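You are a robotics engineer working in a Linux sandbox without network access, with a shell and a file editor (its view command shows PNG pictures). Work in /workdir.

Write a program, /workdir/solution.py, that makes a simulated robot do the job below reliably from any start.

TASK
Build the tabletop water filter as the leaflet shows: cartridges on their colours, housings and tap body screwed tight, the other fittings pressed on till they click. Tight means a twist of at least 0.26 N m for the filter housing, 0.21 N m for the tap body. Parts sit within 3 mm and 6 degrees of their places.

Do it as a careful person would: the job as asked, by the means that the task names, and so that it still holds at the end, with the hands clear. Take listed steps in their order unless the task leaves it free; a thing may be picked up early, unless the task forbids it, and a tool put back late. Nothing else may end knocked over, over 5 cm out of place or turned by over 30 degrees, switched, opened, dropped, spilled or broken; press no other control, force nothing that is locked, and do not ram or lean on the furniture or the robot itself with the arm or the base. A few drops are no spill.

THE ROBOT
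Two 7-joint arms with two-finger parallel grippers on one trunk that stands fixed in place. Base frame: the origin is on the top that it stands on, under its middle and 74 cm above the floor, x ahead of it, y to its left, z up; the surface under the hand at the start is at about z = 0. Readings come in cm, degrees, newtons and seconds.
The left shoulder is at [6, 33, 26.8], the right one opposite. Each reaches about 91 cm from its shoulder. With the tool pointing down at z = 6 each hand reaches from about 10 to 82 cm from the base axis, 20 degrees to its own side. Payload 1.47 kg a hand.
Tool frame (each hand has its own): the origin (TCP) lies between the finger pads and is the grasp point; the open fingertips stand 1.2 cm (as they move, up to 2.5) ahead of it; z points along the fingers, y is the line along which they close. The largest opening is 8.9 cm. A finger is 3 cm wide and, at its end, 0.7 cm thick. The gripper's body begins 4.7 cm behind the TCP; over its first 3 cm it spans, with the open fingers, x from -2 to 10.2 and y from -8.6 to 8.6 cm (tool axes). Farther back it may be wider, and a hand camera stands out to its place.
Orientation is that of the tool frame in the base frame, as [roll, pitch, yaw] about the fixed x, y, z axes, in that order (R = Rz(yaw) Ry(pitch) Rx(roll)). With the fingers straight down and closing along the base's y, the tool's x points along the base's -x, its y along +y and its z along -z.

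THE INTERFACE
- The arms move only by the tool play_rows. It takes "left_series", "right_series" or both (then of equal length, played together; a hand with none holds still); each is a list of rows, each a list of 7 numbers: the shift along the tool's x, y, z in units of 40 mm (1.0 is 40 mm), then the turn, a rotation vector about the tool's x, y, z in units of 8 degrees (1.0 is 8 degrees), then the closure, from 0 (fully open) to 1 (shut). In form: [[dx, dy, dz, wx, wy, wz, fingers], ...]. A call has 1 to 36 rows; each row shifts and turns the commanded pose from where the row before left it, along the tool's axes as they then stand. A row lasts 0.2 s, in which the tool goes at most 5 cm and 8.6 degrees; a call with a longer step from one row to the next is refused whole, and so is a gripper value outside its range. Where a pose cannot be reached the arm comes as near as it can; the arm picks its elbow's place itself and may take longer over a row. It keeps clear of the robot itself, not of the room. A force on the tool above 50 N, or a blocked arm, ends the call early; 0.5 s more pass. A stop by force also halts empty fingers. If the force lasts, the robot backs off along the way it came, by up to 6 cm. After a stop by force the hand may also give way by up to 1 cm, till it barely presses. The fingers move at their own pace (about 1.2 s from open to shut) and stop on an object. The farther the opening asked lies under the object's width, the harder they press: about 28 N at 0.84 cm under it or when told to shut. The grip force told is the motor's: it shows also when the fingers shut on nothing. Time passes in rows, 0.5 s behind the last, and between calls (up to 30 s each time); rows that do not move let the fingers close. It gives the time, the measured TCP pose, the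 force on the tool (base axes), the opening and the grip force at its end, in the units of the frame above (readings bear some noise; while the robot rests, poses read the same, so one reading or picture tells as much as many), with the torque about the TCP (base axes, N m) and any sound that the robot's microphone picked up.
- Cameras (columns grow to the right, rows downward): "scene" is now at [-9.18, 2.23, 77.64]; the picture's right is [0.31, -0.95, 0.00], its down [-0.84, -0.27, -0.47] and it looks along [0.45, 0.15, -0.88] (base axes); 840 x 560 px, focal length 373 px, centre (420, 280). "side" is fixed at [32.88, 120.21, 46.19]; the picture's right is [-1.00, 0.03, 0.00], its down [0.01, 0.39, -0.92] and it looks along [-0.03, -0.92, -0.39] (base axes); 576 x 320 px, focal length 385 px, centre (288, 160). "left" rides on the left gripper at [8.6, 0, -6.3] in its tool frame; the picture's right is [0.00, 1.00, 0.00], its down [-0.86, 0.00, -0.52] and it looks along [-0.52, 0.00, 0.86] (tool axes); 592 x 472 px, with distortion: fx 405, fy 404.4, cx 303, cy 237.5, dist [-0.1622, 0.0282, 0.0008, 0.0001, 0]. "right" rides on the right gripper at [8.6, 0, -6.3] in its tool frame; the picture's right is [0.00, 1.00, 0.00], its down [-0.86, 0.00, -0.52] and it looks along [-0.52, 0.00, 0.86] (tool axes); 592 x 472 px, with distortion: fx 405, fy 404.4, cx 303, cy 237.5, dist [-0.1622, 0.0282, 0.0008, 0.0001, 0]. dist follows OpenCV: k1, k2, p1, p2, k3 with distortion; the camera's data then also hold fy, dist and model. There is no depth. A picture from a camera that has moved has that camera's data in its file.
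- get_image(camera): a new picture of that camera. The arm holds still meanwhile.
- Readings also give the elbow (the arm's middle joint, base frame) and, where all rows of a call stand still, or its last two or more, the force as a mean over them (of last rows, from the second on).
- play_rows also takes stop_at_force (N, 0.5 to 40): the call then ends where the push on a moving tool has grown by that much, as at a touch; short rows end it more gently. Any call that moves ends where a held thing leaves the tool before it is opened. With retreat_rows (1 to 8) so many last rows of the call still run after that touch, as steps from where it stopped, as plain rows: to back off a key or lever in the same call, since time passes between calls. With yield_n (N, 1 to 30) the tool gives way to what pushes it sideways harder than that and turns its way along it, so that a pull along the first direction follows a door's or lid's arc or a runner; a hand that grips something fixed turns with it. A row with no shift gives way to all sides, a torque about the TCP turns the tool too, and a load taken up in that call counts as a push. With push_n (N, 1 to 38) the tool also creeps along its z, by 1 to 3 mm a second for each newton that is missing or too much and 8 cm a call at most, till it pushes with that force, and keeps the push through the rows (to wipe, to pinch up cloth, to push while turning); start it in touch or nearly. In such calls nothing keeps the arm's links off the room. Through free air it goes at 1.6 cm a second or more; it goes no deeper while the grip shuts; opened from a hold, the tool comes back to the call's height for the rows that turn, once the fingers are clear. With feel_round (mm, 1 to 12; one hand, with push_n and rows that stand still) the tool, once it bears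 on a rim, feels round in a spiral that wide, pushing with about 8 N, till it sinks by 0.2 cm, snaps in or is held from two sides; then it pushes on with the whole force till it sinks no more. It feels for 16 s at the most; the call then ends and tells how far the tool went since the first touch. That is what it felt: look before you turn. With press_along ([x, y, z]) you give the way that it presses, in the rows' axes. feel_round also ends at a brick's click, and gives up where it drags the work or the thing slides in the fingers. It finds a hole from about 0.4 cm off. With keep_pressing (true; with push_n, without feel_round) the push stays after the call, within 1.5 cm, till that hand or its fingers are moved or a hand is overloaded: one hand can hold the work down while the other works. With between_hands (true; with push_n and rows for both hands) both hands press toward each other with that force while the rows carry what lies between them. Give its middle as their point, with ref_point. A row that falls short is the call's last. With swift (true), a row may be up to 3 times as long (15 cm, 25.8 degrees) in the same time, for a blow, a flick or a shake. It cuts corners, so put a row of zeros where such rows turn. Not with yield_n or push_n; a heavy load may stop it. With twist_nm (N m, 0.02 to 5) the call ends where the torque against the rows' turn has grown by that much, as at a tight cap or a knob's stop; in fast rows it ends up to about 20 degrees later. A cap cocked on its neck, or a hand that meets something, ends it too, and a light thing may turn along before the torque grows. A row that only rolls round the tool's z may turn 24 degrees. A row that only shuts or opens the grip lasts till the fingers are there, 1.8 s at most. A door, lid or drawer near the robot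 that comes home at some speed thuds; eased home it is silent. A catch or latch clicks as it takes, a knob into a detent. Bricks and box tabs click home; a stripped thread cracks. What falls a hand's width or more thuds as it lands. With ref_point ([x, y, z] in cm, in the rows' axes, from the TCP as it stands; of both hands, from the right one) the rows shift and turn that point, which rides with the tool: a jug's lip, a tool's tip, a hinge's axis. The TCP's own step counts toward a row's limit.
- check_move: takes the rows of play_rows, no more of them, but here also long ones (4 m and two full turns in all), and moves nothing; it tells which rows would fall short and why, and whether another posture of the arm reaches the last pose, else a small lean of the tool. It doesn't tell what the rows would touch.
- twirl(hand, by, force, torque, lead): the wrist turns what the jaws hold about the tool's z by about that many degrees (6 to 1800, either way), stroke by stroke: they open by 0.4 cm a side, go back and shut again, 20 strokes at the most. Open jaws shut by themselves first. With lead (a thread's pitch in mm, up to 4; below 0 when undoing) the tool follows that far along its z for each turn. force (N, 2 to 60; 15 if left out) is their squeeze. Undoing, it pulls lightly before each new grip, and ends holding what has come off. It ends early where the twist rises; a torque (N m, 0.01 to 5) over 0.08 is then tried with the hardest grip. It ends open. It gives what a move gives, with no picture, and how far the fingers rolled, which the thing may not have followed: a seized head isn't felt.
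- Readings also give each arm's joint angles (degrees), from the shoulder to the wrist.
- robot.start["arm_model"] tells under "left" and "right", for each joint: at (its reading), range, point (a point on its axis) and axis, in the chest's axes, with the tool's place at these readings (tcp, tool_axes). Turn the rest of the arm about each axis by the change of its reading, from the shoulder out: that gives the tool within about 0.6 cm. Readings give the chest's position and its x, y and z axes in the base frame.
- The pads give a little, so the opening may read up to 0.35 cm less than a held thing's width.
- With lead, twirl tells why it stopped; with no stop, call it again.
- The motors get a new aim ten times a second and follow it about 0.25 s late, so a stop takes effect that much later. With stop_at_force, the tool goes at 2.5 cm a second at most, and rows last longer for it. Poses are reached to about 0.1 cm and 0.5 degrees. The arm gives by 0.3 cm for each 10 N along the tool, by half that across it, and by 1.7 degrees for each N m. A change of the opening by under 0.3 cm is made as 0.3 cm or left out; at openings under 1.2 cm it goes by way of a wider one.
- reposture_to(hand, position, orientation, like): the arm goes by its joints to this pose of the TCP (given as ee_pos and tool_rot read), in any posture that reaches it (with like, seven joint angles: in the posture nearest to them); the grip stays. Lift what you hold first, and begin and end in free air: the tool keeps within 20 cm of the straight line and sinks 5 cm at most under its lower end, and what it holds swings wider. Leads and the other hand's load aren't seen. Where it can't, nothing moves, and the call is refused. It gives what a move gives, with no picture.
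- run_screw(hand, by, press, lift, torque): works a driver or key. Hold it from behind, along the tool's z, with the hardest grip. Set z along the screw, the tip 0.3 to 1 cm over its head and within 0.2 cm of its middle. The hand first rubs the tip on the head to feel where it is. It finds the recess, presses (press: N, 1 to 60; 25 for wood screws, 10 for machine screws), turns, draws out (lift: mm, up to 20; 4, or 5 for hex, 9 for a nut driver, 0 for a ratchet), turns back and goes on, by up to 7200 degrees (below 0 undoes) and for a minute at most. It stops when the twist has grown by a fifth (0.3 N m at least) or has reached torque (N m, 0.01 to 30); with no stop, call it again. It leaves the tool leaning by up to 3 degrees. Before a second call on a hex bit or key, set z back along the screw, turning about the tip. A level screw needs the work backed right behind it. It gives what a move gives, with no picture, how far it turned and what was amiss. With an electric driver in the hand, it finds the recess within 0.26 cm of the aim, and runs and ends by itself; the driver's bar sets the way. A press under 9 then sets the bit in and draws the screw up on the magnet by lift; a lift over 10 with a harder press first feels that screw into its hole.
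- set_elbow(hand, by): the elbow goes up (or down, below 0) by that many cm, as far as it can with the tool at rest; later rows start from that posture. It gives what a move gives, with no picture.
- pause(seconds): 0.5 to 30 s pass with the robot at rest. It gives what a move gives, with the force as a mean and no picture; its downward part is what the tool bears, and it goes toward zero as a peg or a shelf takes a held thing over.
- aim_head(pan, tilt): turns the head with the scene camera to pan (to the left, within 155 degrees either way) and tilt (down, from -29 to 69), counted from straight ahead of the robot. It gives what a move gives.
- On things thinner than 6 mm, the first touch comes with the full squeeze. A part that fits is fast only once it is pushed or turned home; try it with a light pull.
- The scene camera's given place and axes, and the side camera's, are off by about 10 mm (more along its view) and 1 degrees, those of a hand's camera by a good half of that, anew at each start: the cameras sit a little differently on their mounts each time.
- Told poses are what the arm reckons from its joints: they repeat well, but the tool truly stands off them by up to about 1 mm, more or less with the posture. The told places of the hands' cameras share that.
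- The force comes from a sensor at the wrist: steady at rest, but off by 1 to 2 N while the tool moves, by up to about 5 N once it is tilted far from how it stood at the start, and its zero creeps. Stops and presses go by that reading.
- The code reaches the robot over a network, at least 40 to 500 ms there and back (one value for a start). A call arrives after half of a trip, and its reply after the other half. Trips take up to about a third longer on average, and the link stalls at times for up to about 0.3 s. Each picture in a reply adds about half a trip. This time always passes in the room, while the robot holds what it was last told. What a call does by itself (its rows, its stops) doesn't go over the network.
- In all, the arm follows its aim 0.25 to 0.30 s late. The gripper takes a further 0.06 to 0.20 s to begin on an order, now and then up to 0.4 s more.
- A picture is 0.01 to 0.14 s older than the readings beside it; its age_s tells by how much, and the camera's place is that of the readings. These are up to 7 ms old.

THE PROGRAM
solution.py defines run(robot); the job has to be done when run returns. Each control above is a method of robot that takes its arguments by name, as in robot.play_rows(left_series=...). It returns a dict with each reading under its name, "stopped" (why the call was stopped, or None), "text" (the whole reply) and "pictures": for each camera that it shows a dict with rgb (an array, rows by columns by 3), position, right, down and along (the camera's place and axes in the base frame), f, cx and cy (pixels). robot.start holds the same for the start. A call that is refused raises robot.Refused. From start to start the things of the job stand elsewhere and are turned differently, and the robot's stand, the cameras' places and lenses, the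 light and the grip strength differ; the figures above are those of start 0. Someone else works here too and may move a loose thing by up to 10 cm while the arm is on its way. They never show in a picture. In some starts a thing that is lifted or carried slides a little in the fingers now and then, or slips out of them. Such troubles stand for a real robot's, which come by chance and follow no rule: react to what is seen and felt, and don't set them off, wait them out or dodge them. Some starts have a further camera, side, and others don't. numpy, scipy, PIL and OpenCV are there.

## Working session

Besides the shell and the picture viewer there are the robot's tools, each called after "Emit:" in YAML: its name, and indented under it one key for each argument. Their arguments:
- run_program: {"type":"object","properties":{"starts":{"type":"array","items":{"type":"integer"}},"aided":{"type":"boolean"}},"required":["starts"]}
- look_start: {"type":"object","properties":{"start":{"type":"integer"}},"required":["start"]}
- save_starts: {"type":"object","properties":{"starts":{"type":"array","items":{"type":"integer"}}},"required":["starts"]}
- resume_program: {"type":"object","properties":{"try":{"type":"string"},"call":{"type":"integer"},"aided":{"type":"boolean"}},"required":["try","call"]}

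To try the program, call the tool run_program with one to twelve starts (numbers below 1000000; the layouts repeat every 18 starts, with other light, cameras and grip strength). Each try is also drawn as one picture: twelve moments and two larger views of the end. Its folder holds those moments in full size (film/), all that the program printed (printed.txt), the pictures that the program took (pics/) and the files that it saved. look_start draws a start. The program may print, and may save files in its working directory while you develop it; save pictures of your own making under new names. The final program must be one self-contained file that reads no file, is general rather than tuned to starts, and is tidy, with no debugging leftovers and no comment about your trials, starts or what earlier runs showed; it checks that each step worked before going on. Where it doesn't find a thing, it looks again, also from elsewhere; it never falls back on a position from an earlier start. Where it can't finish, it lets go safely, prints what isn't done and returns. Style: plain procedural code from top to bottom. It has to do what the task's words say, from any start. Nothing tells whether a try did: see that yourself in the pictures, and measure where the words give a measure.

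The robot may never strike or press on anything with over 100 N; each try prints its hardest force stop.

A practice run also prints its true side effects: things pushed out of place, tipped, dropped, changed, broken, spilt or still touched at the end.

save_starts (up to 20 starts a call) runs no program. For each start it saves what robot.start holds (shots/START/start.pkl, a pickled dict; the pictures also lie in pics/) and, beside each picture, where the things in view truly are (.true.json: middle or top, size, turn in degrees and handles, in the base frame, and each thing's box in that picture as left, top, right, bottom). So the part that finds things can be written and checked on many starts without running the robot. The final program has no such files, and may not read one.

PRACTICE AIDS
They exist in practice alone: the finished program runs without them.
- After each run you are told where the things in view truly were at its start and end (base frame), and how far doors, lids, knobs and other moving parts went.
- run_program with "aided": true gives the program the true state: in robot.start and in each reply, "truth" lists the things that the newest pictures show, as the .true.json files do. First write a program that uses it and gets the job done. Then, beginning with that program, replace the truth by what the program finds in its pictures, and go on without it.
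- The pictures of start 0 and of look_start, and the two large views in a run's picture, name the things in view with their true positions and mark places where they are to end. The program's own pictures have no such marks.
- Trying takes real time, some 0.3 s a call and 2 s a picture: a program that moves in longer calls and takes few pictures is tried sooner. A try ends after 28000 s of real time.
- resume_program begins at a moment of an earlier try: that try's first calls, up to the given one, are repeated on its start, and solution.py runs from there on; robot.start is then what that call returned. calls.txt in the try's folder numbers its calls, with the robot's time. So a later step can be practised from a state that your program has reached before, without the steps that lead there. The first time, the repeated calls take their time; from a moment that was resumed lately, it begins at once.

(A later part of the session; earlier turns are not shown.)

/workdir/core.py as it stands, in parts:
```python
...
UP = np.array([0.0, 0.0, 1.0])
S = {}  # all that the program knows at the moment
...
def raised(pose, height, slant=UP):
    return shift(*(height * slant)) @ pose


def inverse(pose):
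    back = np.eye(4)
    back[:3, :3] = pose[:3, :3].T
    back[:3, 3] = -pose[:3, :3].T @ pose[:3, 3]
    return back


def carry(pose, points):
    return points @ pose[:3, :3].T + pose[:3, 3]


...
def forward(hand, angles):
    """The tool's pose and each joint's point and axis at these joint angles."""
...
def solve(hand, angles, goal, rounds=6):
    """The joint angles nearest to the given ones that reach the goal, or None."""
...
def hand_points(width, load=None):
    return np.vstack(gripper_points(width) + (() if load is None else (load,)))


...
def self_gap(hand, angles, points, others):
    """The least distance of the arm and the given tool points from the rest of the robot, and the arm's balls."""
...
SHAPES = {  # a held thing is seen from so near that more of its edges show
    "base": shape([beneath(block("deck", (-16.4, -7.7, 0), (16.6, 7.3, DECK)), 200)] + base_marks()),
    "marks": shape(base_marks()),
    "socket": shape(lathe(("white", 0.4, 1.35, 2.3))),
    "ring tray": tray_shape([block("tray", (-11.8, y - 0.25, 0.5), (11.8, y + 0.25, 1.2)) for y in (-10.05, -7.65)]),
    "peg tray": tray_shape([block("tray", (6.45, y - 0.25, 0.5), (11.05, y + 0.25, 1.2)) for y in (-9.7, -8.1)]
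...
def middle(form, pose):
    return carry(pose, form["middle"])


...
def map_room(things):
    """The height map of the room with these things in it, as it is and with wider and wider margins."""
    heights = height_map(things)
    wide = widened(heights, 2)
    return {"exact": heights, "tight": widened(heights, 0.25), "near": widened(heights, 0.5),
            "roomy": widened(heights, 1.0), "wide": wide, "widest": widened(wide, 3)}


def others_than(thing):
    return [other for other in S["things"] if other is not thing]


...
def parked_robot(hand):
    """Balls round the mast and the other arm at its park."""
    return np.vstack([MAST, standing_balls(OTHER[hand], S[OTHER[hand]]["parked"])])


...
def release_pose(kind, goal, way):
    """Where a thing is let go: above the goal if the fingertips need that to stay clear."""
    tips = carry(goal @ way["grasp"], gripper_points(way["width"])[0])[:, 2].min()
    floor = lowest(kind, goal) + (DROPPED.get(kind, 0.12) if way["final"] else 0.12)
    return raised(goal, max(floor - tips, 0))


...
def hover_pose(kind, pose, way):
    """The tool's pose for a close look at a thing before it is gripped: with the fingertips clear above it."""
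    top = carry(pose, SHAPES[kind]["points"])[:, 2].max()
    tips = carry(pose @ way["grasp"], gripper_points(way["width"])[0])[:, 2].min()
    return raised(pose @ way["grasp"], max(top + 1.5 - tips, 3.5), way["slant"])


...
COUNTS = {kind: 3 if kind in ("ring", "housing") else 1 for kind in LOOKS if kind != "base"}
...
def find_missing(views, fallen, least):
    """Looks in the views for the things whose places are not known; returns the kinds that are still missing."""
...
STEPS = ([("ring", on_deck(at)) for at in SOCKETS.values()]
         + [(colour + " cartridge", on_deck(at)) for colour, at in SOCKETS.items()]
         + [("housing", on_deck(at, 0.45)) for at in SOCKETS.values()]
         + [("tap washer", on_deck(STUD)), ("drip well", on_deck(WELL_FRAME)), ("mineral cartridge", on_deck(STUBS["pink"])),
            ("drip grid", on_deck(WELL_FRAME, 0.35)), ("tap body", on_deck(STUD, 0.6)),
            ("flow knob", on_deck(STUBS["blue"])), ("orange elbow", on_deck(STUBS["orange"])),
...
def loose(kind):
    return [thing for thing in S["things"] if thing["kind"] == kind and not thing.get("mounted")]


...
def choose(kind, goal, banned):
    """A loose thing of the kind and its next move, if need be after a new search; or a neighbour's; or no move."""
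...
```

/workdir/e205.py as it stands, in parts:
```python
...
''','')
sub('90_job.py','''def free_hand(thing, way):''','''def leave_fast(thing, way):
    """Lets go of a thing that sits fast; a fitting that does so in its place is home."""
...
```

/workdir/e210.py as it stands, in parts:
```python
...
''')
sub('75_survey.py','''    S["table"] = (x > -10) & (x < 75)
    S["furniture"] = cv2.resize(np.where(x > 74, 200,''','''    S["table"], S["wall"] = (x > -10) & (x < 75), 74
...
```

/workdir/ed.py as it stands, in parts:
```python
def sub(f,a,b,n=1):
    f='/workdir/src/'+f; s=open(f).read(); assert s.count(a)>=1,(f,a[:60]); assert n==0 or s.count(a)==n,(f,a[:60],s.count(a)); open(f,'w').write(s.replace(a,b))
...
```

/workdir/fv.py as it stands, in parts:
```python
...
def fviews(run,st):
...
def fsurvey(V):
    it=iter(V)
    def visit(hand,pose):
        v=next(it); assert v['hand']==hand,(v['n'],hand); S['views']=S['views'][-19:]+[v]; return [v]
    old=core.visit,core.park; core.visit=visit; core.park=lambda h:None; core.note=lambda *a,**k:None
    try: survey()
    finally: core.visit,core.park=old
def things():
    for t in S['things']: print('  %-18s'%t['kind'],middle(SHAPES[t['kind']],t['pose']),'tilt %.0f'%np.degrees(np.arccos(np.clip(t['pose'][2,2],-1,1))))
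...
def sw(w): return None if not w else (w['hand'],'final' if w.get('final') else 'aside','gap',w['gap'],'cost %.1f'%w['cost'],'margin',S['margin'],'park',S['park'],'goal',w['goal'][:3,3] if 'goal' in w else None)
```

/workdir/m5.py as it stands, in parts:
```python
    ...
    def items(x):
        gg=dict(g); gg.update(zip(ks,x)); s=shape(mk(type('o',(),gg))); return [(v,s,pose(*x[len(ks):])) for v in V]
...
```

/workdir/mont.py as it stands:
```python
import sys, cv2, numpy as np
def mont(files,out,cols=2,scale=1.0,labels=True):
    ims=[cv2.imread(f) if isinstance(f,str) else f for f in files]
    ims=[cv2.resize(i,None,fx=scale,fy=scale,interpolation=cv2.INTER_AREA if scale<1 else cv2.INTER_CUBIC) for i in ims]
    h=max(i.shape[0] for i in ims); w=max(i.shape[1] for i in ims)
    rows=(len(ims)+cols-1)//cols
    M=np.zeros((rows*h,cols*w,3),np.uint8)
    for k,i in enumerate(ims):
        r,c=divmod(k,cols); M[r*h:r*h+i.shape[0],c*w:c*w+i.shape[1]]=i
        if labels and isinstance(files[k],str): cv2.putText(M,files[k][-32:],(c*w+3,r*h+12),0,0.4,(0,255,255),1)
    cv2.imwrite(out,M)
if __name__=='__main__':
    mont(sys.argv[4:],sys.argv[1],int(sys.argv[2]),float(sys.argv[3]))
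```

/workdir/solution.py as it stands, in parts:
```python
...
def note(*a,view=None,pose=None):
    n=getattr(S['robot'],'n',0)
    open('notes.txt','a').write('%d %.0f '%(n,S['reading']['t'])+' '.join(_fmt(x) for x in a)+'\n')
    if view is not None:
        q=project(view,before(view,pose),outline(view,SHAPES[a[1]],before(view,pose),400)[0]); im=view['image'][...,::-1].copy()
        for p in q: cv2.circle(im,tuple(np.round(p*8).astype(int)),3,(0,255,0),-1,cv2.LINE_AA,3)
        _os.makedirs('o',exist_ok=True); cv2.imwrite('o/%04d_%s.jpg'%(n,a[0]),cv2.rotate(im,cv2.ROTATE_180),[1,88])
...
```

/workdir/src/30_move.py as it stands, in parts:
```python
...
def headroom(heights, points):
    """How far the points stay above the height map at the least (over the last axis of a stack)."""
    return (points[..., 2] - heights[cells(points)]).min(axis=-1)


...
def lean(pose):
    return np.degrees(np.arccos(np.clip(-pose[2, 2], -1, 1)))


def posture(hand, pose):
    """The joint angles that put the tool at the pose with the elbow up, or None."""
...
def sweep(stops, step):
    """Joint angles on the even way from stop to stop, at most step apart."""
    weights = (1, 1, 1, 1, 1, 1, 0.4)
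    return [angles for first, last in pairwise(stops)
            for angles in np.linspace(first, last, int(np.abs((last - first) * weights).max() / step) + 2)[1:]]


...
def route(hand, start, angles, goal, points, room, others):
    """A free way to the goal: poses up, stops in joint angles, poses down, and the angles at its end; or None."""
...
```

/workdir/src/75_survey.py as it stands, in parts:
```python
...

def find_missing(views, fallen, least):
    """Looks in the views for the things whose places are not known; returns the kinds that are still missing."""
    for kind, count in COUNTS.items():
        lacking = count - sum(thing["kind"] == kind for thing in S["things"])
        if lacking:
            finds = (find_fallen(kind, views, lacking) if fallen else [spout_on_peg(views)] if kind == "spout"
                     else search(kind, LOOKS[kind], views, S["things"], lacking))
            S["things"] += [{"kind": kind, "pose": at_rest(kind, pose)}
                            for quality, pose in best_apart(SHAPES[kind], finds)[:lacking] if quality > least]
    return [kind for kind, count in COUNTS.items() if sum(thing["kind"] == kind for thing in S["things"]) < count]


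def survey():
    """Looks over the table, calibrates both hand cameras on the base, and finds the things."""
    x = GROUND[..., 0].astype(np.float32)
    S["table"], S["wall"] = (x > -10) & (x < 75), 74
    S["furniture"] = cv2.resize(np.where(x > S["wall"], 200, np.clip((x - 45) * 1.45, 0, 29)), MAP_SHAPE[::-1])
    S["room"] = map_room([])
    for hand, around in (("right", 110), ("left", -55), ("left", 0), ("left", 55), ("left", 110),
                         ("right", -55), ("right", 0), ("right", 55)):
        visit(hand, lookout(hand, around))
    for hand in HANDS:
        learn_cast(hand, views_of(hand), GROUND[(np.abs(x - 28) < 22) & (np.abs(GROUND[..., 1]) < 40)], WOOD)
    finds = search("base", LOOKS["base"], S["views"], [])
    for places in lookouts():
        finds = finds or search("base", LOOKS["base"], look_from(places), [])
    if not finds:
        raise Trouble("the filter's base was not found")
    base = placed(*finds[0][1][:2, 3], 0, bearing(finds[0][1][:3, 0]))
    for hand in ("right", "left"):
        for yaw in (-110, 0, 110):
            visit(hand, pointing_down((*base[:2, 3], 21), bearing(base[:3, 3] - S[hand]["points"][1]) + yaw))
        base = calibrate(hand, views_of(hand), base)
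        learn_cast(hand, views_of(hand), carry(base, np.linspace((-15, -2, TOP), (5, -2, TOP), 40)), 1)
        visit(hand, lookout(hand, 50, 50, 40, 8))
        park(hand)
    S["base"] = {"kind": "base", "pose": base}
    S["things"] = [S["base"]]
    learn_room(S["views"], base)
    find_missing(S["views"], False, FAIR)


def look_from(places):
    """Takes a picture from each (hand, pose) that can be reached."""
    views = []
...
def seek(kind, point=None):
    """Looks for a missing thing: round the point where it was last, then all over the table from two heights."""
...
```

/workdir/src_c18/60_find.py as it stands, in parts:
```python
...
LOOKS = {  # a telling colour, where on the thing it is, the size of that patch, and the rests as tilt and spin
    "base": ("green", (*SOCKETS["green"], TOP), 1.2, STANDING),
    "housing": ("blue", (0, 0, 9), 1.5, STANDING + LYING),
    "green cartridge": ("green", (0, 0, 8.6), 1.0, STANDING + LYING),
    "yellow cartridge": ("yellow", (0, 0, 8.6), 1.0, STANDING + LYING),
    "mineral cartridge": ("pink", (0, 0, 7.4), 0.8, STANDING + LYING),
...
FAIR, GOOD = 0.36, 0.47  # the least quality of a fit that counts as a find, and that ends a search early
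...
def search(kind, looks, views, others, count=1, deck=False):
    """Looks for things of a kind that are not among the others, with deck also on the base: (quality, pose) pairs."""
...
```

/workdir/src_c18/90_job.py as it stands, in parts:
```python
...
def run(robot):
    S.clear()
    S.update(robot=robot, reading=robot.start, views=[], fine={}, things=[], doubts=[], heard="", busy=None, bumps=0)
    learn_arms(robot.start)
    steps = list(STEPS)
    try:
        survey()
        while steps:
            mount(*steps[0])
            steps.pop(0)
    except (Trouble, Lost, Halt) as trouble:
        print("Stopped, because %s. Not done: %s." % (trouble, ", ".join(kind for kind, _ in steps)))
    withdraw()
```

View /workdir/v/a.jpg

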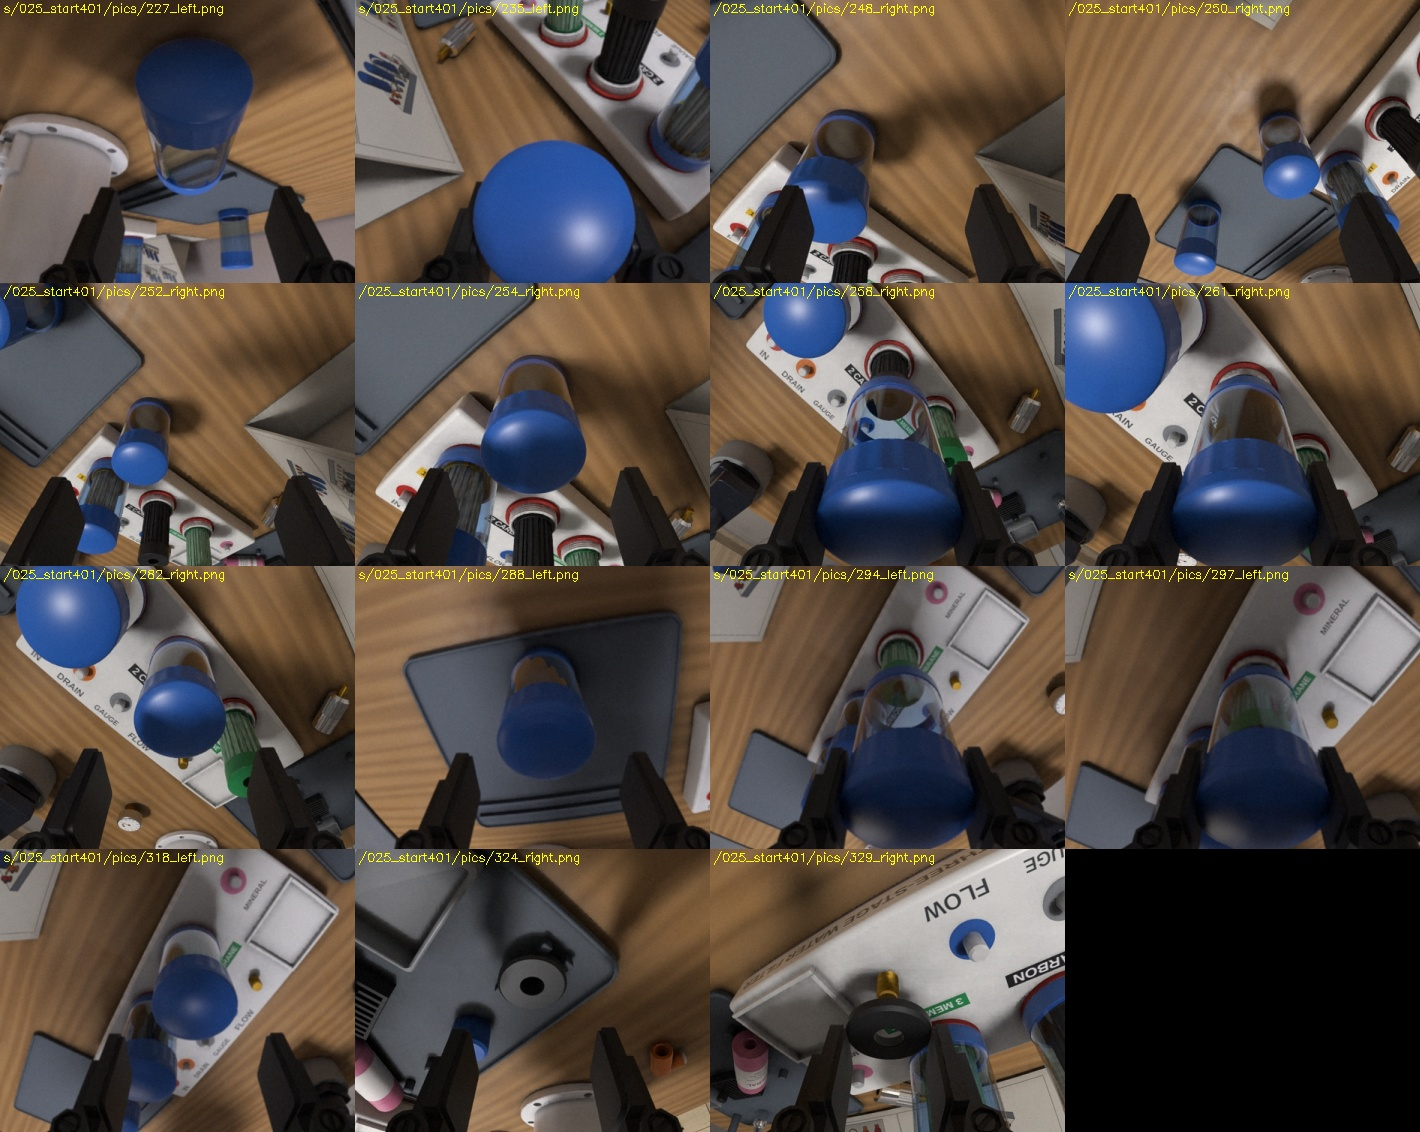

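```bash
cd /workdir; cat > t133.py <<'E'
from fv import *
V=fviews(25,401); fsurvey(V)
pickle.dump({k:v for k,v in S.items() if k not in ('views','reading','room','robot')},open('s401.pkl','wb'))
things()
V={v['n']:v for v in V}
for kind,place in STEPS[:6]:
    loose(kind)[0].update(pose=S['base']['pose']@place,mounted=True)
H=loose('housing'); h=min(H,key=lambda t:np.linalg.norm(t['pose'][:2,3]-V[191]['told'][:2,3])); h.update(pose=S['base']['pose']@STEPS[6][1],mounted=True)
S['busy']='left'; S['searches']=0; S['room']=map_room(S['things']); core.note=lambda *a,**k:None
goal=S['base']['pose']@STEPS[7][1]
th,w=choose('housing',goal,[]); print(sw(w)); at=th['pose']@w['grasp']; print('at',at[:3,3],at[:3,2],'hover',hover_pose('housing',th['pose'],w)[:3,3],'real',V[227]['told'][:3,3],V[227]['told'][:3,2])
end=raised(release_pose('housing',w['goal'],w)@w['grasp'],2.5); print('end',end[:3,3],end[:3,2],'real 235',V[235]['told'][:3,3],V[235]['told'][:3,2])
room=map_room(others_than(th)); load=hand_points(5.6,carry(inverse(w['grasp']),SHAPES['housing']['points'][::3]))
a=posture('left',at); up,stops,down,e=route('left',at,a,end,load,room,parked_robot('left'))
P=up+[forward('left',x)[0] for x in sweep(stops,10)]+down
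for p in P:
    a=solve('left',a,p,12); g,b=self_gap('left',a,load,parked_robot('left')); print(p[:3,3],'lean %.0f gap %.1f head %.1f balls %.1f'%(lean(p),g,headroom(room['near'],carry(p,load)),headroom(room['widest'],b[12:,:3]-b[12:,3:]*UP)),a.round(0))
for n in (248,250,252): print(n,V[n]['told'][:3,3])
print(V[254]['told'][:3,3])
E
timeout 150 python3 t133.py
```

```text
  base               [27.22 -5.19  2.95] tilt 0
  ring tray          [29.49 29.35  0.6 ] tilt 0
  peg tray           [ 31.57 -38.     2.78] tilt 0
  housing            [ 9.57 47.32  2.8 ] tilt 90
  housing            [37.9  20.78  5.6 ] tilt 0
  green cartridge    [28.67 30.32  5.11] tilt 0
  yellow cartridge   [58.43  7.57  4.61] tilt 0
  mineral cartridge  [ 27.79 -29.22   2.11] tilt 90
  ring               [20.66 21.15  1.41] tilt 0
  ring               [20.97 38.37  1.41] tilt 0
  ring               [20.78 29.79  1.41] tilt 0
  red elbow          [ 22.55 -58.76   0.83] tilt 90
  orange elbow       [  7.36 -46.23   0.83] tilt 90
  flow knob          [ 22.71 -39.6    1.63] tilt 0
  gauge              [  7.   -17.12   1.72] tilt 0
  drip grid          [ 31.16 -37.47   1.81] tilt 0
  black cartridge    [54.34 22.73  4.61] tilt 0
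  tap washer         [ 22.24 -46.12   1.51] tilt 0
  tap body           [ 41.53 -18.85   1.4 ] tilt 90
  drip well          [ 30.45 -46.7    1.37] tilt 0
  spout              [ 39.55 -45.76   5.97] tilt 0
('left', 'aside', 'gap', 0.8, 'cost 13.2', 'margin', (1, 2.2), 'park', 115, 'goal', array([33.25, 25.75,  0.5 ]))
at [ 8.22 48.77  3.42] [ 0.34 -0.36 -0.87] hover [ 8.22 48.77  9.72] real [ 8.19 48.78  9.61] [ 0.34 -0.36 -0.87]
end [33.14 26.36 10.08] [ 0.15 -0.85 -0.5 ] real 235 [43.99  8.23  9.58] [-0.44 -0.75 -0.5 ]
[ 8.22 48.77  7.76] lean 30 gap 2.6 head 4.3 balls 16.3 [-90. -26. -14. 169.  11.  63.  25.]
[ 8.22 48.77 12.09] lean 30 gap 3.4 head 8.7 balls 20.7 [-91. -35. -13. 166.   9.  74.  29.]
[ 8.22 48.77 16.42] lean 30 gap 3.5 head 13.0 balls 25.0 [-91. -40. -12. 161.   9.  83.  31.]
[11.79 48.75 16.85] lean 34 gap 3.3 head 13.5 balls 24.9 [-81. -38. -15. 160.  12.  83.  11.]
[15.28 48.19 17.34] lean 38 gap 3.8 head 13.4 balls 24.7 [-71. -35. -18. 159.  15.  83. -10.]
[18.61 47.11 17.85] lean 42 gap 4.9 head 12.5 balls 24.5 [-61. -32. -21. 158.  19.  84. -32.]
[21.74 45.58 18.37] lean 46 gap 6.1 head 11.6 balls 24.3 [-51. -30. -24. 156.  23.  84. -53.]
[24.61 43.64 18.87] lean 50 gap 7.8 head 10.9 balls 24.1 [-42. -27. -26. 155.  26.  84. -75.]
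[27.21 41.32 19.33] lean 54 gap 9.2 head 11.1 balls 23.8 [-33. -24. -28. 154.  30.  85. -97.]
[29.51 38.68 19.74] lean 57 gap 9.6 head 11.6 balls 23.5 [ -25.  -21.  -29.  153.   34.   85. -118.]
[31.47 35.73 20.08] lean 60 gap 10.8 head 12.5 balls 23.2 [ -17.  -18.  -29.  151.   39.   86. -140.]
[31.49 35.74 15.58] lean 60 gap 11.3 head 8.0 balls 18.7 [ -16.  -10.  -30.  153.   41.   81. -148.]
[32.04 32.62 13.75] lean 60 gap 11.0 head 6.2 balls 16.0 [ -13.  -10.  -28.  157.   46.   76. -149.]
[32.59 29.49 11.91] lean 60 gap 11.2 head 4.3 balls 14.2 [ -10.   -9.  -25.  160.   53.   71. -151.]
[33.14 26.36 10.08] lean 60 gap 11.2 head 2.5 balls 12.4 [  -6.   -6.  -21.  162.   61.   67. -154.]
248 [44.02  7.76 13.86]
250 [46.36  4.53 22.02]
252 [46.7  10.79 21.92]
[38.77  7.91 13.84]
```

```bash
cd /workdir; nproc; sed -n '/^def search/,/^def tumbled/p' src/60_find.py; cat > t134.py <<'E'
from fv import *
import sys,time
run,st=int(sys.argv[1]),int(sys.argv[2])
cv2.setNumThreads(1)
V=fviews(run,st); fsurvey(V); S['searches']=0
miss=[k for k,c in COUNTS.items() if sum(t['kind']==k for t in S['things'])<c]
print(st,'missing',miss)
if miss:
    S['room']=map_room(S['things']); n=len(S['things']); t=time.time()
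    for k in miss: print(st,k,[(round(q,2),middle(SHAPES[k],p)) for q,p in search(k,LOOKS[k],S['views'],S['things'],1)][:4],time.time()-t) if k!='spout' else 0
    print(st,'2nd',find_missing(S['views'],False,FAIR),[(t['kind'],middle(SHAPES[t['kind']],t['pose'])) for t in S['things'][n:]],time.time()-t)
E
export OMP_NUM_THREADS=1 OPENBLAS_NUM_THREADS=1; for a in "25 401" "24 321" "25 402" "25 403"; do timeout 100 python3 t134.py $a 2>&1 | tail -5 & done; wait
```

```text
2
def search(kind, looks, views, others, count=1, deck=False):
    """Looks for things of a kind that are not among the others, with deck also on the base: (quality, pose) pairs."""
    form, (_, key, size, rests) = SHAPES[kind], looks
    known = [(SHAPES["marks" if deck and thing["kind"] == "base" else thing["kind"]], thing["pose"])
             for thing in others if thing["kind"] not in TRAYS]
    found, heights = [], height_map(others)
    for view, pixel in islice(leads(looks, views, known), 20 * count * (1 + deck)):
        sure = [{"kind": kind, "pose": pose} for quality, pose in found if quality > 0.55]
        if len(sure) >= count:
            break
        if not pick(open_part(view, [(form, thing["pose"]) for thing in sure], False), pixel):
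            continue
        results = []
        for (tilt, spin), ground in product(rests, [GROUNDS.get(kind, 0.25), DECK][:1 + deck]):
            step = 360 if kind in ROUND and tilt % 180 == 0 else 6 if kind == "base" else 12
            poses = [placed(0, 0, ground, yaw) @ resting(kind, tilt, spin) for yaw in range(0, 360, step)]
            spot = on_level(view, pixel[None], carry(poses[0], np.array(key))[2])[0]
            if ground < DECK or DECK in supports(kind, spot):
                poses = [shift(*(spot - carry(pose, np.array(key)))) @ pose for pose in poses]
                reach = (1.2 + 1.2 * size) * view["focal"] / np.linalg.norm(spot - camera(view)[:3, 3])
                mask = open_part(view, hiders(view, kind, poses[0], others + sure))
                results += sorted(slide(view, mask, form, poses, reach), key=lambda result: -result[0])[:2]
        for score, pose in sorted(results, key=lambda result: -result[0])[:3]:
            if score > 0.22:
                pose = settle(kind, pose, [view], others + sure, (5, 3), 0.01)[0]
                quality, pose = best_variant(kind, pose, views, others + sure, lean=6 if deck else 0.3)
                if on_ground(S["table"], middle(form, pose)):
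                    sunk = np.mean(heights[cells(carry(pose, form["points"]))] > lowest(kind, pose) + 1)
                    found.append(weighed(kind, quality * (0.7 if deck and sunk > 0.2 else 1), pose))
        found = best_apart(form, found)
    return found[:count + deck]


def tumbled(kind, pose, views, others):
402 missing []
401 missing ['housing']
401 housing [(np.float64(0.5), array([38.03, 29.47,  5.46]))] 4.339427709579468
401 2nd [] [('housing', array([38.03, 29.47,  5.6 ]))] 8.168622732162476
321 missing []
403 missing []
```

```bash
cd /workdir; cat > e211.py <<'E'
from ed import *
sub('75_survey.py','''def find_missing(views, fallen, least):
    """Looks in the views for the things whose places are not known; returns the kinds that are still missing."""
    for kind, count in COUNTS.items():
        lacking = count - sum(thing["kind"] == kind for thing in S["things"])
        if lacking:''','''def unfound(kind):
    return COUNTS[kind] - sum(thing["kind"] == kind for thing in S["things"])


def find_missing(views, fallen, least):
    """Looks in the views for the things whose places are not known; returns the kinds that are still missing."""
    for kind in COUNTS:
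        lacking = unfound(kind)
        if lacking:''')
sub('75_survey.py','''    return [kind for kind, count in COUNTS.items() if sum(thing["kind"] == kind for thing in S["things"]) < count]
''','''    return [kind for kind in COUNTS if unfound(kind) > 0]
''')
sub('75_survey.py','''    find_missing(S["views"], False, FAIR)
''','''    find_missing(S["views"], False, FAIR)
    for kind in find_missing(S["views"], False, FAIR):  # a half-hidden thing shows better once its neighbours are known
        if unfound(kind):
            seek(kind)
''')
sub('90_job.py','''    S.update(robot=robot, reading=robot.start, views=[], fine={}, things=[], doubts=[], heard="", busy=None, bumps=0)''',
'''    S.update(robot=robot, reading=robot.start, views=[], fine={}, things=[], doubts=[], heard="", busy=None, bumps=0,
             searches=0)''')
E
python3 e211.py && python3 build.py x/plain.py && cat > t135.py <<'E'
from fv import *
import sys,time
run,st=int(sys.argv[1]),int(sys.argv[2])
V=fviews(run,st); fsurvey(V); S['searches']=0; S['busy']='left'
print(st,len(S['things']),'wall',S['wall'])
for kind,place in STEPS[:int(sys.argv[3])]:
    goal=S['base']['pose']@place; S['room']=map_room(S['things']); out=[]
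    for _ in range(4):
        th,w=choose(kind,goal,[]); out.append(w['hand'][0]+('F' if w['final'] else 'a%s'%w['goal'][:2,3].round())); th['pose']=w['goal']; S['busy']=w['hand']
        if w['final']: th['mounted']=True; break
    print(st,kind,out,flush=True)
E
export OMP_NUM_THREADS=1 OPENBLAS_NUM_THREADS=1; (timeout 110 python3 t135.py 25 401 19 2>&1 | tr '\n' ';' ; echo) & (timeout 110 python3 t135.py 25 404 19 2>&1 | tr '\n' ';'; echo) & wait; python3 build.py; python3 -m pyflakes solution.py 2>&1 | head; python3 -c "import solution"; diff final_b.py solution.py; awk 'length>125' solution.py | wc -l
```

```text
404 22 wall 73.25;404 ring ['lF'];404 ring ['lF'];404 ring ['rF'];404 yellow cartridge ['rF'];404 black cartridge ['lF'];404 green cartridge ['lF'];404 housing ['lF'];404 housing ['lF'];404 housing ['la[38. 21.]', 'lF'];404 tap washer ['rF'];404 drip well ['rF'];404 mineral cartridge ['ra[18. -7.]', 'rF'];404 drip grid ['rF'];404 tap body ['ra[12. -6.]', 'ra[15.  9.]', 'rF'];404 flow knob ['rF'];404 orange elbow ['ra[15. -8.]', 'la[48.  0.]', 'lF'];404 red elbow ['ra[17. -7.]', 'rF'];404 gauge ['lF'];404 spout ['rF'];
401 22 wall 70.75;401 ring ['rF'];401 ring ['lF'];401 ring ['rF'];401 yellow cartridge ['lF'];401 black cartridge ['lF'];401 green cartridge ['lF'];401 housing ['lF'];401 housing ['lF'];401 housing ['la[44.  8.]', 'lF'];401 tap washer ['rF'];401 drip well ['rF'];401 mineral cartridge ['ra[42.  5.]', 'rF'];401 drip grid ['rF'];401 tap body ['ra[42.  8.]', 'ra[47. 12.]', 'rF'];401 flow knob ['rF'];401 orange elbow ['ra[42.  7.]', 'ra[44.  8.]', 'rF'];401 red elbow ['ra[42.  7.]', 'ra[44.  8.]', 'rF'];401 gauge ['lF'];401 spout ['rF'];
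python3.13: No module named pyflakes
382,383c382,387
< def exits(pose, points, room, extra):
<     """The ways from a pose to the height of travel, as corners: straight up, or first back along a leaning tool."""
---
> def wall_gap(pose, points):
>     return S["wall"] - carry(pose, points)[:, 0].max()
> 
> 
> def exits(pose, points, room, extra, inward=0):
>     """The ways to the height of travel and there inward, as corners: straight up, or first back along a leaning tool."""
389c393,397
<     return [way + [raised(way[-1], max(lacking_height(way[-1], points, room, TRAVEL_HEIGHT) + extra, 0))] for way in ways]
---
>     for way in ways:
>         lacking = lacking_height(shift(-inward, 0, 0) @ way[-1], points, room, TRAVEL_HEIGHT)
>         top = raised(way[-1], max(lacking + extra, 0))
>         way += [top, shift(-inward, 0, 0) @ top]
>     return ways
417a426
>     inward = max(2.6 - wall_gap(start, points), 0)
419c428
<         for out, into in product(exits(start, points, room, extra), exits(goal, points, room, extra)):
---
>         for out, into in product(exits(start, points, room, extra, inward), exits(goal, points, room, extra)):
516c525
<     """Moves the tool a little, the way that takes the arm farthest from the rest of the robot."""
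---
>     """Moves the tool a little, the way that takes the arm farthest from the rest of the robot and from the wall."""
523c532
<             options.append((self_gap(hand, angles, points, others)[0], poses))
---
>             options.append((min(self_gap(hand, angles, points, others)[0], wall_gap(poses[-1], points) - 3), poses))
1288c1297,1298
<     heights[x > max(far, front + 19) + 2] = 200
---
>     S["wall"] = max(far, front + 19) + 2
>     heights[x > S["wall"]] = 200
1798a1809,1812
> def unfound(kind):
>     return COUNTS[kind] - sum(thing["kind"] == kind for thing in S["things"])
> 
> 
1801,1802c1815,1816
<     for kind, count in COUNTS.items():
<         lacking = count - sum(thing["kind"] == kind for thing in S["things"])
---
>     for kind in COUNTS:
>         lacking = unfound(kind)
1808c1822
<     return [kind for kind, count in COUNTS.items() if sum(thing["kind"] == kind for thing in S["things"]) < count]
---
>     return [kind for kind in COUNTS if unfound(kind) > 0]
1814,1815c1828,1829
<     S["table"] = (x > -10) & (x < 75)
<     S["furniture"] = cv2.resize(np.where(x > 74, 200, np.clip((x - 45) * 1.45, 0, 29)), MAP_SHAPE[::-1])
---
>     S["table"], S["wall"] = (x > -10) & (x < 75), 74
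>     S["furniture"] = cv2.resize(np.where(x > S["wall"], 200, np.clip((x - 45) * 1.45, 0, 29)), MAP_SHAPE[::-1])
1838a1853,1855
>     for kind in find_missing(S["views"], False, FAIR):  # a half-hidden thing shows better once its neighbours are known
>         if unfound(kind):
>             seek(kind)
2457c2474,2475
<     S.update(robot=robot, reading=robot.start, views=[], fine={}, things=[], doubts=[], heard="", busy=None, bumps=0)
---
>     S.update(robot=robot, reading=robot.start, views=[], fine={}, things=[], doubts=[], heard="", busy=None, bumps=0,
>              searches=0)
0
```

```bash
cd /workdir; cp solution.py final_c.py; cp -r src src_c19; grep -c "note(" solution.py
```

```text
0
```

Emit:
run_program:
  starts: [406,407,408,409,410]

```text
start 406: the program ran to its end; ended at 1505 s after 639 calls; force stops 0; side effects: none; picture: runs/026_start406/film.png
truly, at the start (base frame, cm): filter base middle [34.0, -3.5, 3.1], turned -90.0 degrees; sealing ring middle [26.4, 38.6, 1.4], turned -90.0 degrees; yellow cartridge middle [21.0, 11.1, 4.6], turned 121.0 degrees; sealing ring middle [26.4, 30.0, 1.4], turned -90.0 degrees; black cartridge middle [54.9, 31.4, 4.6], turned -178.0 degrees; sealing ring middle [26.4, 21.4, 1.4], turned -90.0 degrees; green cartridge middle [35.8, 36.0, 5.1], turned 65.0 degrees; tap washer middle [26.2, -45.8, 1.5], turned -90.0 degrees; drip well middle [11.0, -11.2, 0.9], turned 73.0 degrees; drip grid middle [34.5, -36.5, 1.8], turned -90.0 degrees; filter housing middle [54.8, 10.3, 2.8], turned 139.0 degrees; filter housing middle [43.6, 30.0, 5.6], turned -90.0 degrees; filter housing middle [38.2, 22.6, 3.3], turned -94.0 degrees; red elbow middle [11.0, -21.8, 0.8], turned 42.0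 degrees; orange elbow middle [50.3, -27.3, 0.8], turned -28.0 degrees; pressure gauge middle [31.0, -26.9, 2.2], turned 128.0 degrees
truly, at the end (base frame, cm): filter base middle [34.0, -3.5, 3.1], turned -90.0 degrees; sealing ring middle [37.4, 0.0, 3.9], turned -156.0 degrees; yellow cartridge middle [37.5, 8.5, 8.3], turned 100.0 degrees; sealing ring middle [37.4, -8.5, 3.9], turned -90.0 degrees; black cartridge middle [37.5, 0.0, 8.3], turned 133.0 degrees; sealing ring middle [37.5, 8.5, 3.9], turned -114.0 degrees; green cartridge middle [37.5, -8.5, 8.3], turned 2.0 degrees; tap washer middle [30.0, -8.9, 4.0], turned 127.0 degrees; drip well middle [30.2, -15.7, 4.6], turned -91.0 degrees; drip grid middle [30.1, -15.7, 5.4], turned -91.0 degrees; filter housing middle [37.5, -8.5, 9.2], turned 77.0 degrees; filter housing middle [37.5, 8.5, 9.2], turned -128.0 degrees; filter housing middle [37.5, 0.0, 9.2], turned 54.0 degrees; red elbow middle [29.5, 10.5, 5.4], turned -90.0 degrees; orange elbow middle [29.5, 6.0, 5.4], turned -90.0 degrees; pressure gauge middle [30.0, 1.0, 5.4], turned 168.0 degrees
Trying anew, because the fingers met something beside the housing.
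Looking for the housing, because it is not where it was.

start 407: the program ran to its end; ended at 1374 s after 576 calls; force stops 0; side effects: none; picture: runs/026_start407/film.png
truly, at the start (base frame, cm): filter base middle [34.0, -8.5, 3.1], turned -90.0 degrees; sealing ring middle [28.0, 31.2, 1.4], turned -87.0 degrees; yellow cartridge middle [6.7, 22.4, 4.6], turned 136.0 degrees; sealing ring middle [28.5, 22.6, 1.4], turned -87.0 degrees; black cartridge middle [58.2, 35.2, 4.6], turned 149.0 degrees; sealing ring middle [28.9, 14.0, 1.4], turned -87.0 degrees; green cartridge middle [37.9, 18.8, 5.1], turned 70.0 degrees; tap washer middle [27.8, -53.6, 1.5], turned -92.0 degrees; drip well middle [36.1, -54.0, 1.4], turned -92.0 degrees; drip grid middle [36.5, -44.7, 1.8], turned -92.0 degrees; filter housing middle [29.4, 43.0, 2.8], turned 160.0 degrees; filter housing middle [45.7, 23.5, 5.6], turned -87.0 degrees; filter housing middle [46.1, 14.9, 5.6], turned -87.0 degrees; red elbow middle [26.3, -28.7, 0.8], turned -54.0 degrees; orange elbow middle [47.4, -22.1, 0.8], turned -36.0 degrees; pressure gauge middle [18.5, -32.4, 1.7], turned 86.0 degrees
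truly, at the end (base frame, cm): filter base middle [33.9, -8.5, 3.1], turned -90.0 degrees; sealing ring middle [37.3, -13.5, 3.9], turned -66.0 degrees; yellow cartridge middle [37.4, 3.5, 8.3], turned -179.0 degrees; sealing ring middle [37.5, -4.9, 3.9], turned 176.0 degrees; black cartridge middle [37.5, -5.0, 8.3], turned 101.0 degrees; sealing ring middle [37.4, 3.6, 3.9], turned -92.0 degrees; green cartridge middle [37.4, -13.4, 8.3], turned 27.0 degrees; tap washer middle [30.0, -14.0, 4.0], turned 105.0 degrees; drip well middle [30.1, -20.7, 4.6], turned 90.0 degrees; drip grid middle [30.1, -20.7, 5.4], turned -90.0 degrees; filter housing middle [37.4, -13.5, 9.2], turned 9.0 degrees; filter housing middle [37.4, -5.0, 9.2], turned -141.0 degrees; filter housing middle [37.4, 3.5, 9.2], turned -107.0 degrees; red elbow middle [29.4, 5.5, 5.4], turned -90.0 degrees; orange elbow middle [29.4, 1.0, 5.4], turned -90.0 degrees; pressure gauge middle [29.9, -4.0, 5.4], turned -112.0 degrees
Looking for the housing, because it is not where it was.

start 408: the program ran to its end; ended at 1410 s after 605 calls; force stops 0; side effects: none; picture: runs/026_start408/film.png
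truly, at the start (base frame, cm): filter base middle [30.9, 26.3, 3.1], turned 20.0 degrees; sealing ring middle [26.8, 62.9, 1.4], turned -90.0 degrees; yellow cartridge middle [35.0, 71.5, 4.6], turned -62.0 degrees; sealing ring middle [26.8, 54.3, 1.4], turned -90.0 degrees; black cartridge middle [5.3, 58.6, 4.6], turned 31.0 degrees; sealing ring middle [26.7, 45.7, 1.4], turned -90.0 degrees; green cartridge middle [35.4, 58.6, 5.1], turned 127.0 degrees; tap washer middle [27.8, -22.7, 1.5], turned -88.0 degrees; drip well middle [17.2, -19.2, 0.9], turned -176.0 degrees; drip grid middle [35.7, -13.1, 1.8], turned -88.0 degrees; filter housing middle [22.9, 72.9, 2.8], turned 126.0 degrees; filter housing middle [44.0, 54.2, 5.6], turned -90.0 degrees; filter housing middle [43.9, 45.6, 5.6], turned -90.0 degrees; red elbow middle [29.1, 3.4, 0.8], turned -165.0 degrees; orange elbow middle [15.4, 5.5, 0.8], turned 177.0 degrees; pressure gauge middle [36.6, 4.3, 1.7], turned -95.0 degrees
truly, at the end (base frame, cm): filter base middle [30.9, 26.3, 3.1], turned 20.0 degrees; sealing ring middle [18.4, 25.4, 3.9], turned 28.0 degrees; yellow cartridge middle [18.5, 25.5, 8.3], turned 80.0 degrees; sealing ring middle [26.4, 28.4, 3.9], turned -42.0 degrees; black cartridge middle [26.4, 28.4, 8.3], turned -71.0 degrees; sealing ring middle [34.3, 31.3, 3.9], turned -45.0 degrees; green cartridge middle [34.4, 31.3, 8.3], turned 85.0 degrees; tap washer middle [37.4, 24.5, 4.0], turned -50.0 degrees; drip well middle [43.7, 26.9, 4.6], turned 20.0 degrees; drip grid middle [43.7, 26.9, 5.4], turned 20.0 degrees; filter housing middle [34.4, 31.3, 9.2], turned -116.0 degrees; filter housing middle [26.4, 28.4, 9.2], turned -140.0 degrees; filter housing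 middle [18.4, 25.5, 9.2], turned 149.0 degrees; red elbow middle [19.3, 17.3, 5.4], turned 20.0 degrees; orange elbow middle [23.5, 18.8, 5.4], turned 19.0 degrees; pressure gauge middle [28.0, 21.0, 5.4], turned 143.0 degrees
Trying anew, because there is no free way for the right hand.

start 409: the program ran to its end; ended at 1400 s after 621 calls; force stops 0; side effects: none; picture: runs/026_start409/film.png
truly, at the start (base frame, cm): filter base middle [31.7, 23.9, 3.1], turned -32.0 degrees; sealing ring middle [26.4, 63.6, 1.4], turned -90.0 degrees; yellow cartridge middle [37.1, 45.8, 5.1], turned 86.0 degrees; sealing ring middle [26.4, 55.0, 1.4], turned -90.0 degrees; black cartridge middle [57.6, 47.8, 4.6], turned 4.0 degrees; sealing ring middle [26.4, 46.4, 1.4], turned -90.0 degrees; green cartridge middle [34.0, 56.1, 5.1], turned 103.0 degrees; tap washer middle [25.8, -25.1, 1.5], turned -91.0 degrees; drip well middle [34.1, -25.2, 1.4], turned -91.0 degrees; drip grid middle [34.2, -15.9, 1.8], turned -91.0 degrees; filter housing middle [12.5, 64.8, 2.8], turned -108.0 degrees; filter housing middle [43.6, 55.0, 5.6], turned -90.0 degrees; filter housing middle [43.6, 46.4, 5.6], turned -90.0 degrees; red elbow middle [46.2, 0.8, 0.8], turned 75.0 degrees; orange elbow middle [20.7, -14.4, 0.8], turned -27.0 degrees; pressure gauge middle [38.1, 2.8, 1.7], turned -38.0 degrees
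truly, at the end (base frame, cm): filter base middle [31.7, 23.9, 3.1], turned -31.0 degrees; sealing ring middle [30.4, 28.7, 3.9], turned 133.0 degrees; yellow cartridge middle [23.3, 33.2, 8.3], turned -82.0 degrees; sealing ring middle [23.3, 33.1, 3.9], turned 92.0 degrees; black cartridge middle [30.6, 28.7, 8.3], turned -26.0 degrees; sealing ring middle [37.7, 24.3, 3.9], turned 131.0 degrees; green cartridge middle [37.8, 24.3, 8.3], turned 58.0 degrees; tap washer middle [34.3, 17.6, 4.0], turned -98.0 degrees; drip well middle [40.1, 14.2, 4.6], turned -32.0 degrees; drip grid middle [40.1, 14.2, 5.4], turned -32.0 degrees; filter housing middle [37.8, 24.3, 9.2], turned 77.0 degrees; filter housing middle [30.5, 28.7, 9.2], turned -140.0 degrees; filter housing middle [23.3, 33.2, 9.2], turned 138.0 degrees; red elbow middle [17.4, 27.4, 5.4], turned -31.0 degrees; orange elbow middle [21.2, 25.0, 5.4], turned -31.0 degrees; pressure gauge middle [25.7, 22.8, 5.4], turned 139.0 degrees
Looking for the housing, because it is not where it was.
Looking for the tap body, because it is not where it was.

start 410: the program ran to its end; ended at 1198 s after 595 calls; force stops 0; side effects: none; picture: runs/026_start410/film.png
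truly, at the start (base frame, cm): filter base middle [28.2, -0.2, 3.1], turned 34.0 degrees; sealing ring middle [25.3, 39.4, 1.4], turned -92.0 degrees; yellow cartridge middle [42.9, 38.6, 5.1], turned 53.0 degrees; sealing ring middle [25.0, 30.8, 1.4], turned -92.0 degrees; black cartridge middle [50.7, 32.0, 4.6], turned -102.0 degrees; sealing ring middle [24.8, 22.2, 1.4], turned -92.0 degrees; green cartridge middle [32.1, 28.4, 5.1], turned -66.0 degrees; tap washer middle [27.9, -47.1, 1.5], turned -88.0 degrees; drip well middle [36.2, -46.8, 1.4], turned -88.0 degrees; drip grid middle [35.8, -37.5, 1.8], turned -88.0 degrees; filter housing middle [53.4, 8.8, 2.8], turned 151.0 degrees; filter housing middle [42.2, 30.4, 5.6], turned -92.0 degrees; filter housing middle [42.0, 21.8, 5.6], turned -92.0 degrees; red elbow middle [43.9, -23.9, 1.2], turned 108.0 degrees; orange elbow middle [20.6, -21.5, 0.8], turned -114.0 degrees; pressure gauge middle [29.3, -28.5, 2.2], turned 170.0 degrees
truly, at the end (base frame, cm): filter base middle [28.2, -0.2, 3.1], turned 34.0 degrees; sealing ring middle [16.3, -4.1, 3.9], turned 45.0 degrees; yellow cartridge middle [16.3, -4.1, 8.3], turned -27.0 degrees; sealing ring middle [30.3, 5.5, 3.9], turned 140.0 degrees; black cartridge middle [23.3, 0.7, 8.3], turned -163.0 degrees; sealing ring middle [23.3, 0.8, 3.9], turned -100.0 degrees; green cartridge middle [30.4, 5.5, 8.3], turned -98.0 degrees; tap washer middle [35.0, -0.4, 4.0], turned -71.0 degrees; drip well middle [40.4, 3.5, 4.6], turned -146.0 degrees; drip grid middle [40.5, 3.5, 5.4], turned 34.0 degrees; filter housing middle [30.3, 5.5, 9.2], turned -147.0 degrees; filter housing middle [23.3, 0.8, 9.2], turned -157.0 degrees; filter housing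 middle [16.3, -4.0, 9.2], turned -137.0 degrees; red elbow middle [19.1, -11.8, 5.4], turned 34.0 degrees; orange elbow middle [22.8, -9.2, 5.4], turned 34.0 degrees; pressure gauge middle [26.7, -6.0, 5.4], turned 135.0 degrees
Looking for the tap body, because it has slipped out of the fingers.
Looking for the flow knob, because it is not where it was.
```

```bash
cd /workdir; cat t126.py; python3 t126.py 026; cmp solution.py runs/026_start406/solution.py && echo same
```

```text
import sys,glob,cv2,json,os,numpy as np
from mont import mont
run=sys.argv[1]; ims=[]
for d in sorted(glob.glob('/workdir/runs/%s_start*'%run)):
    fs=sorted([f for f in glob.glob(d+'/pics/*.png')],key=lambda f:int(os.path.basename(f).split('_')[0]))
    im=cv2.imread(glob.glob(d+'/film/11_*')[0]); h,w=im.shape[:2]
    hsv=cv2.cvtColor(im,cv2.COLOR_BGR2HSV); m=(abs(hsv[...,0].astype(int)-110)<8)&(hsv[...,1]>130)&(hsv[...,2]>90)
    m[:int(h*.3)]=0
    ys,xs=np.nonzero(m); x,y=(int(np.median(xs)),int(np.median(ys))) if len(xs) else (w//2,h//2)
    x=np.clip(x,110,w-110); y=np.clip(y+10,75,h-75)
    c=cv2.resize(im[y-75:y+75,x-110:x+110],None,fx=2,fy=2,interpolation=cv2.INTER_CUBIC); cv2.putText(c,d[-8:],(3,14),0,.5,(0,255,255),1); ims.append(c)
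mont(ims,'v/a.jpg',3,1)
same
```

View /workdir/v/a.jpg

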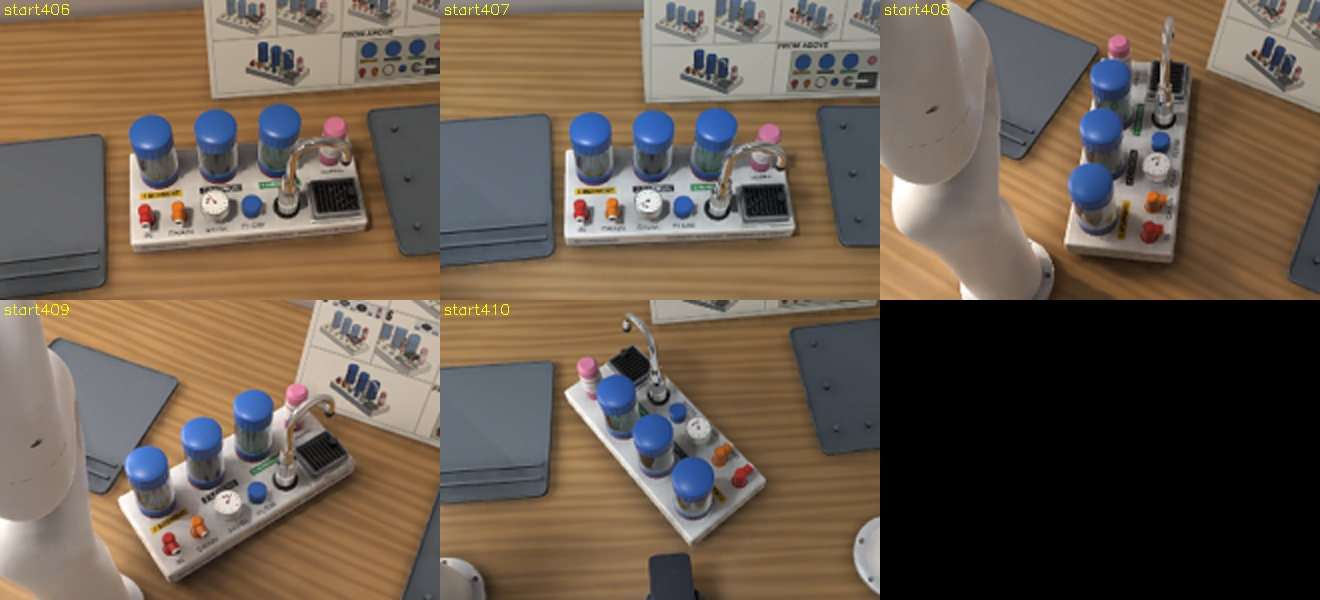

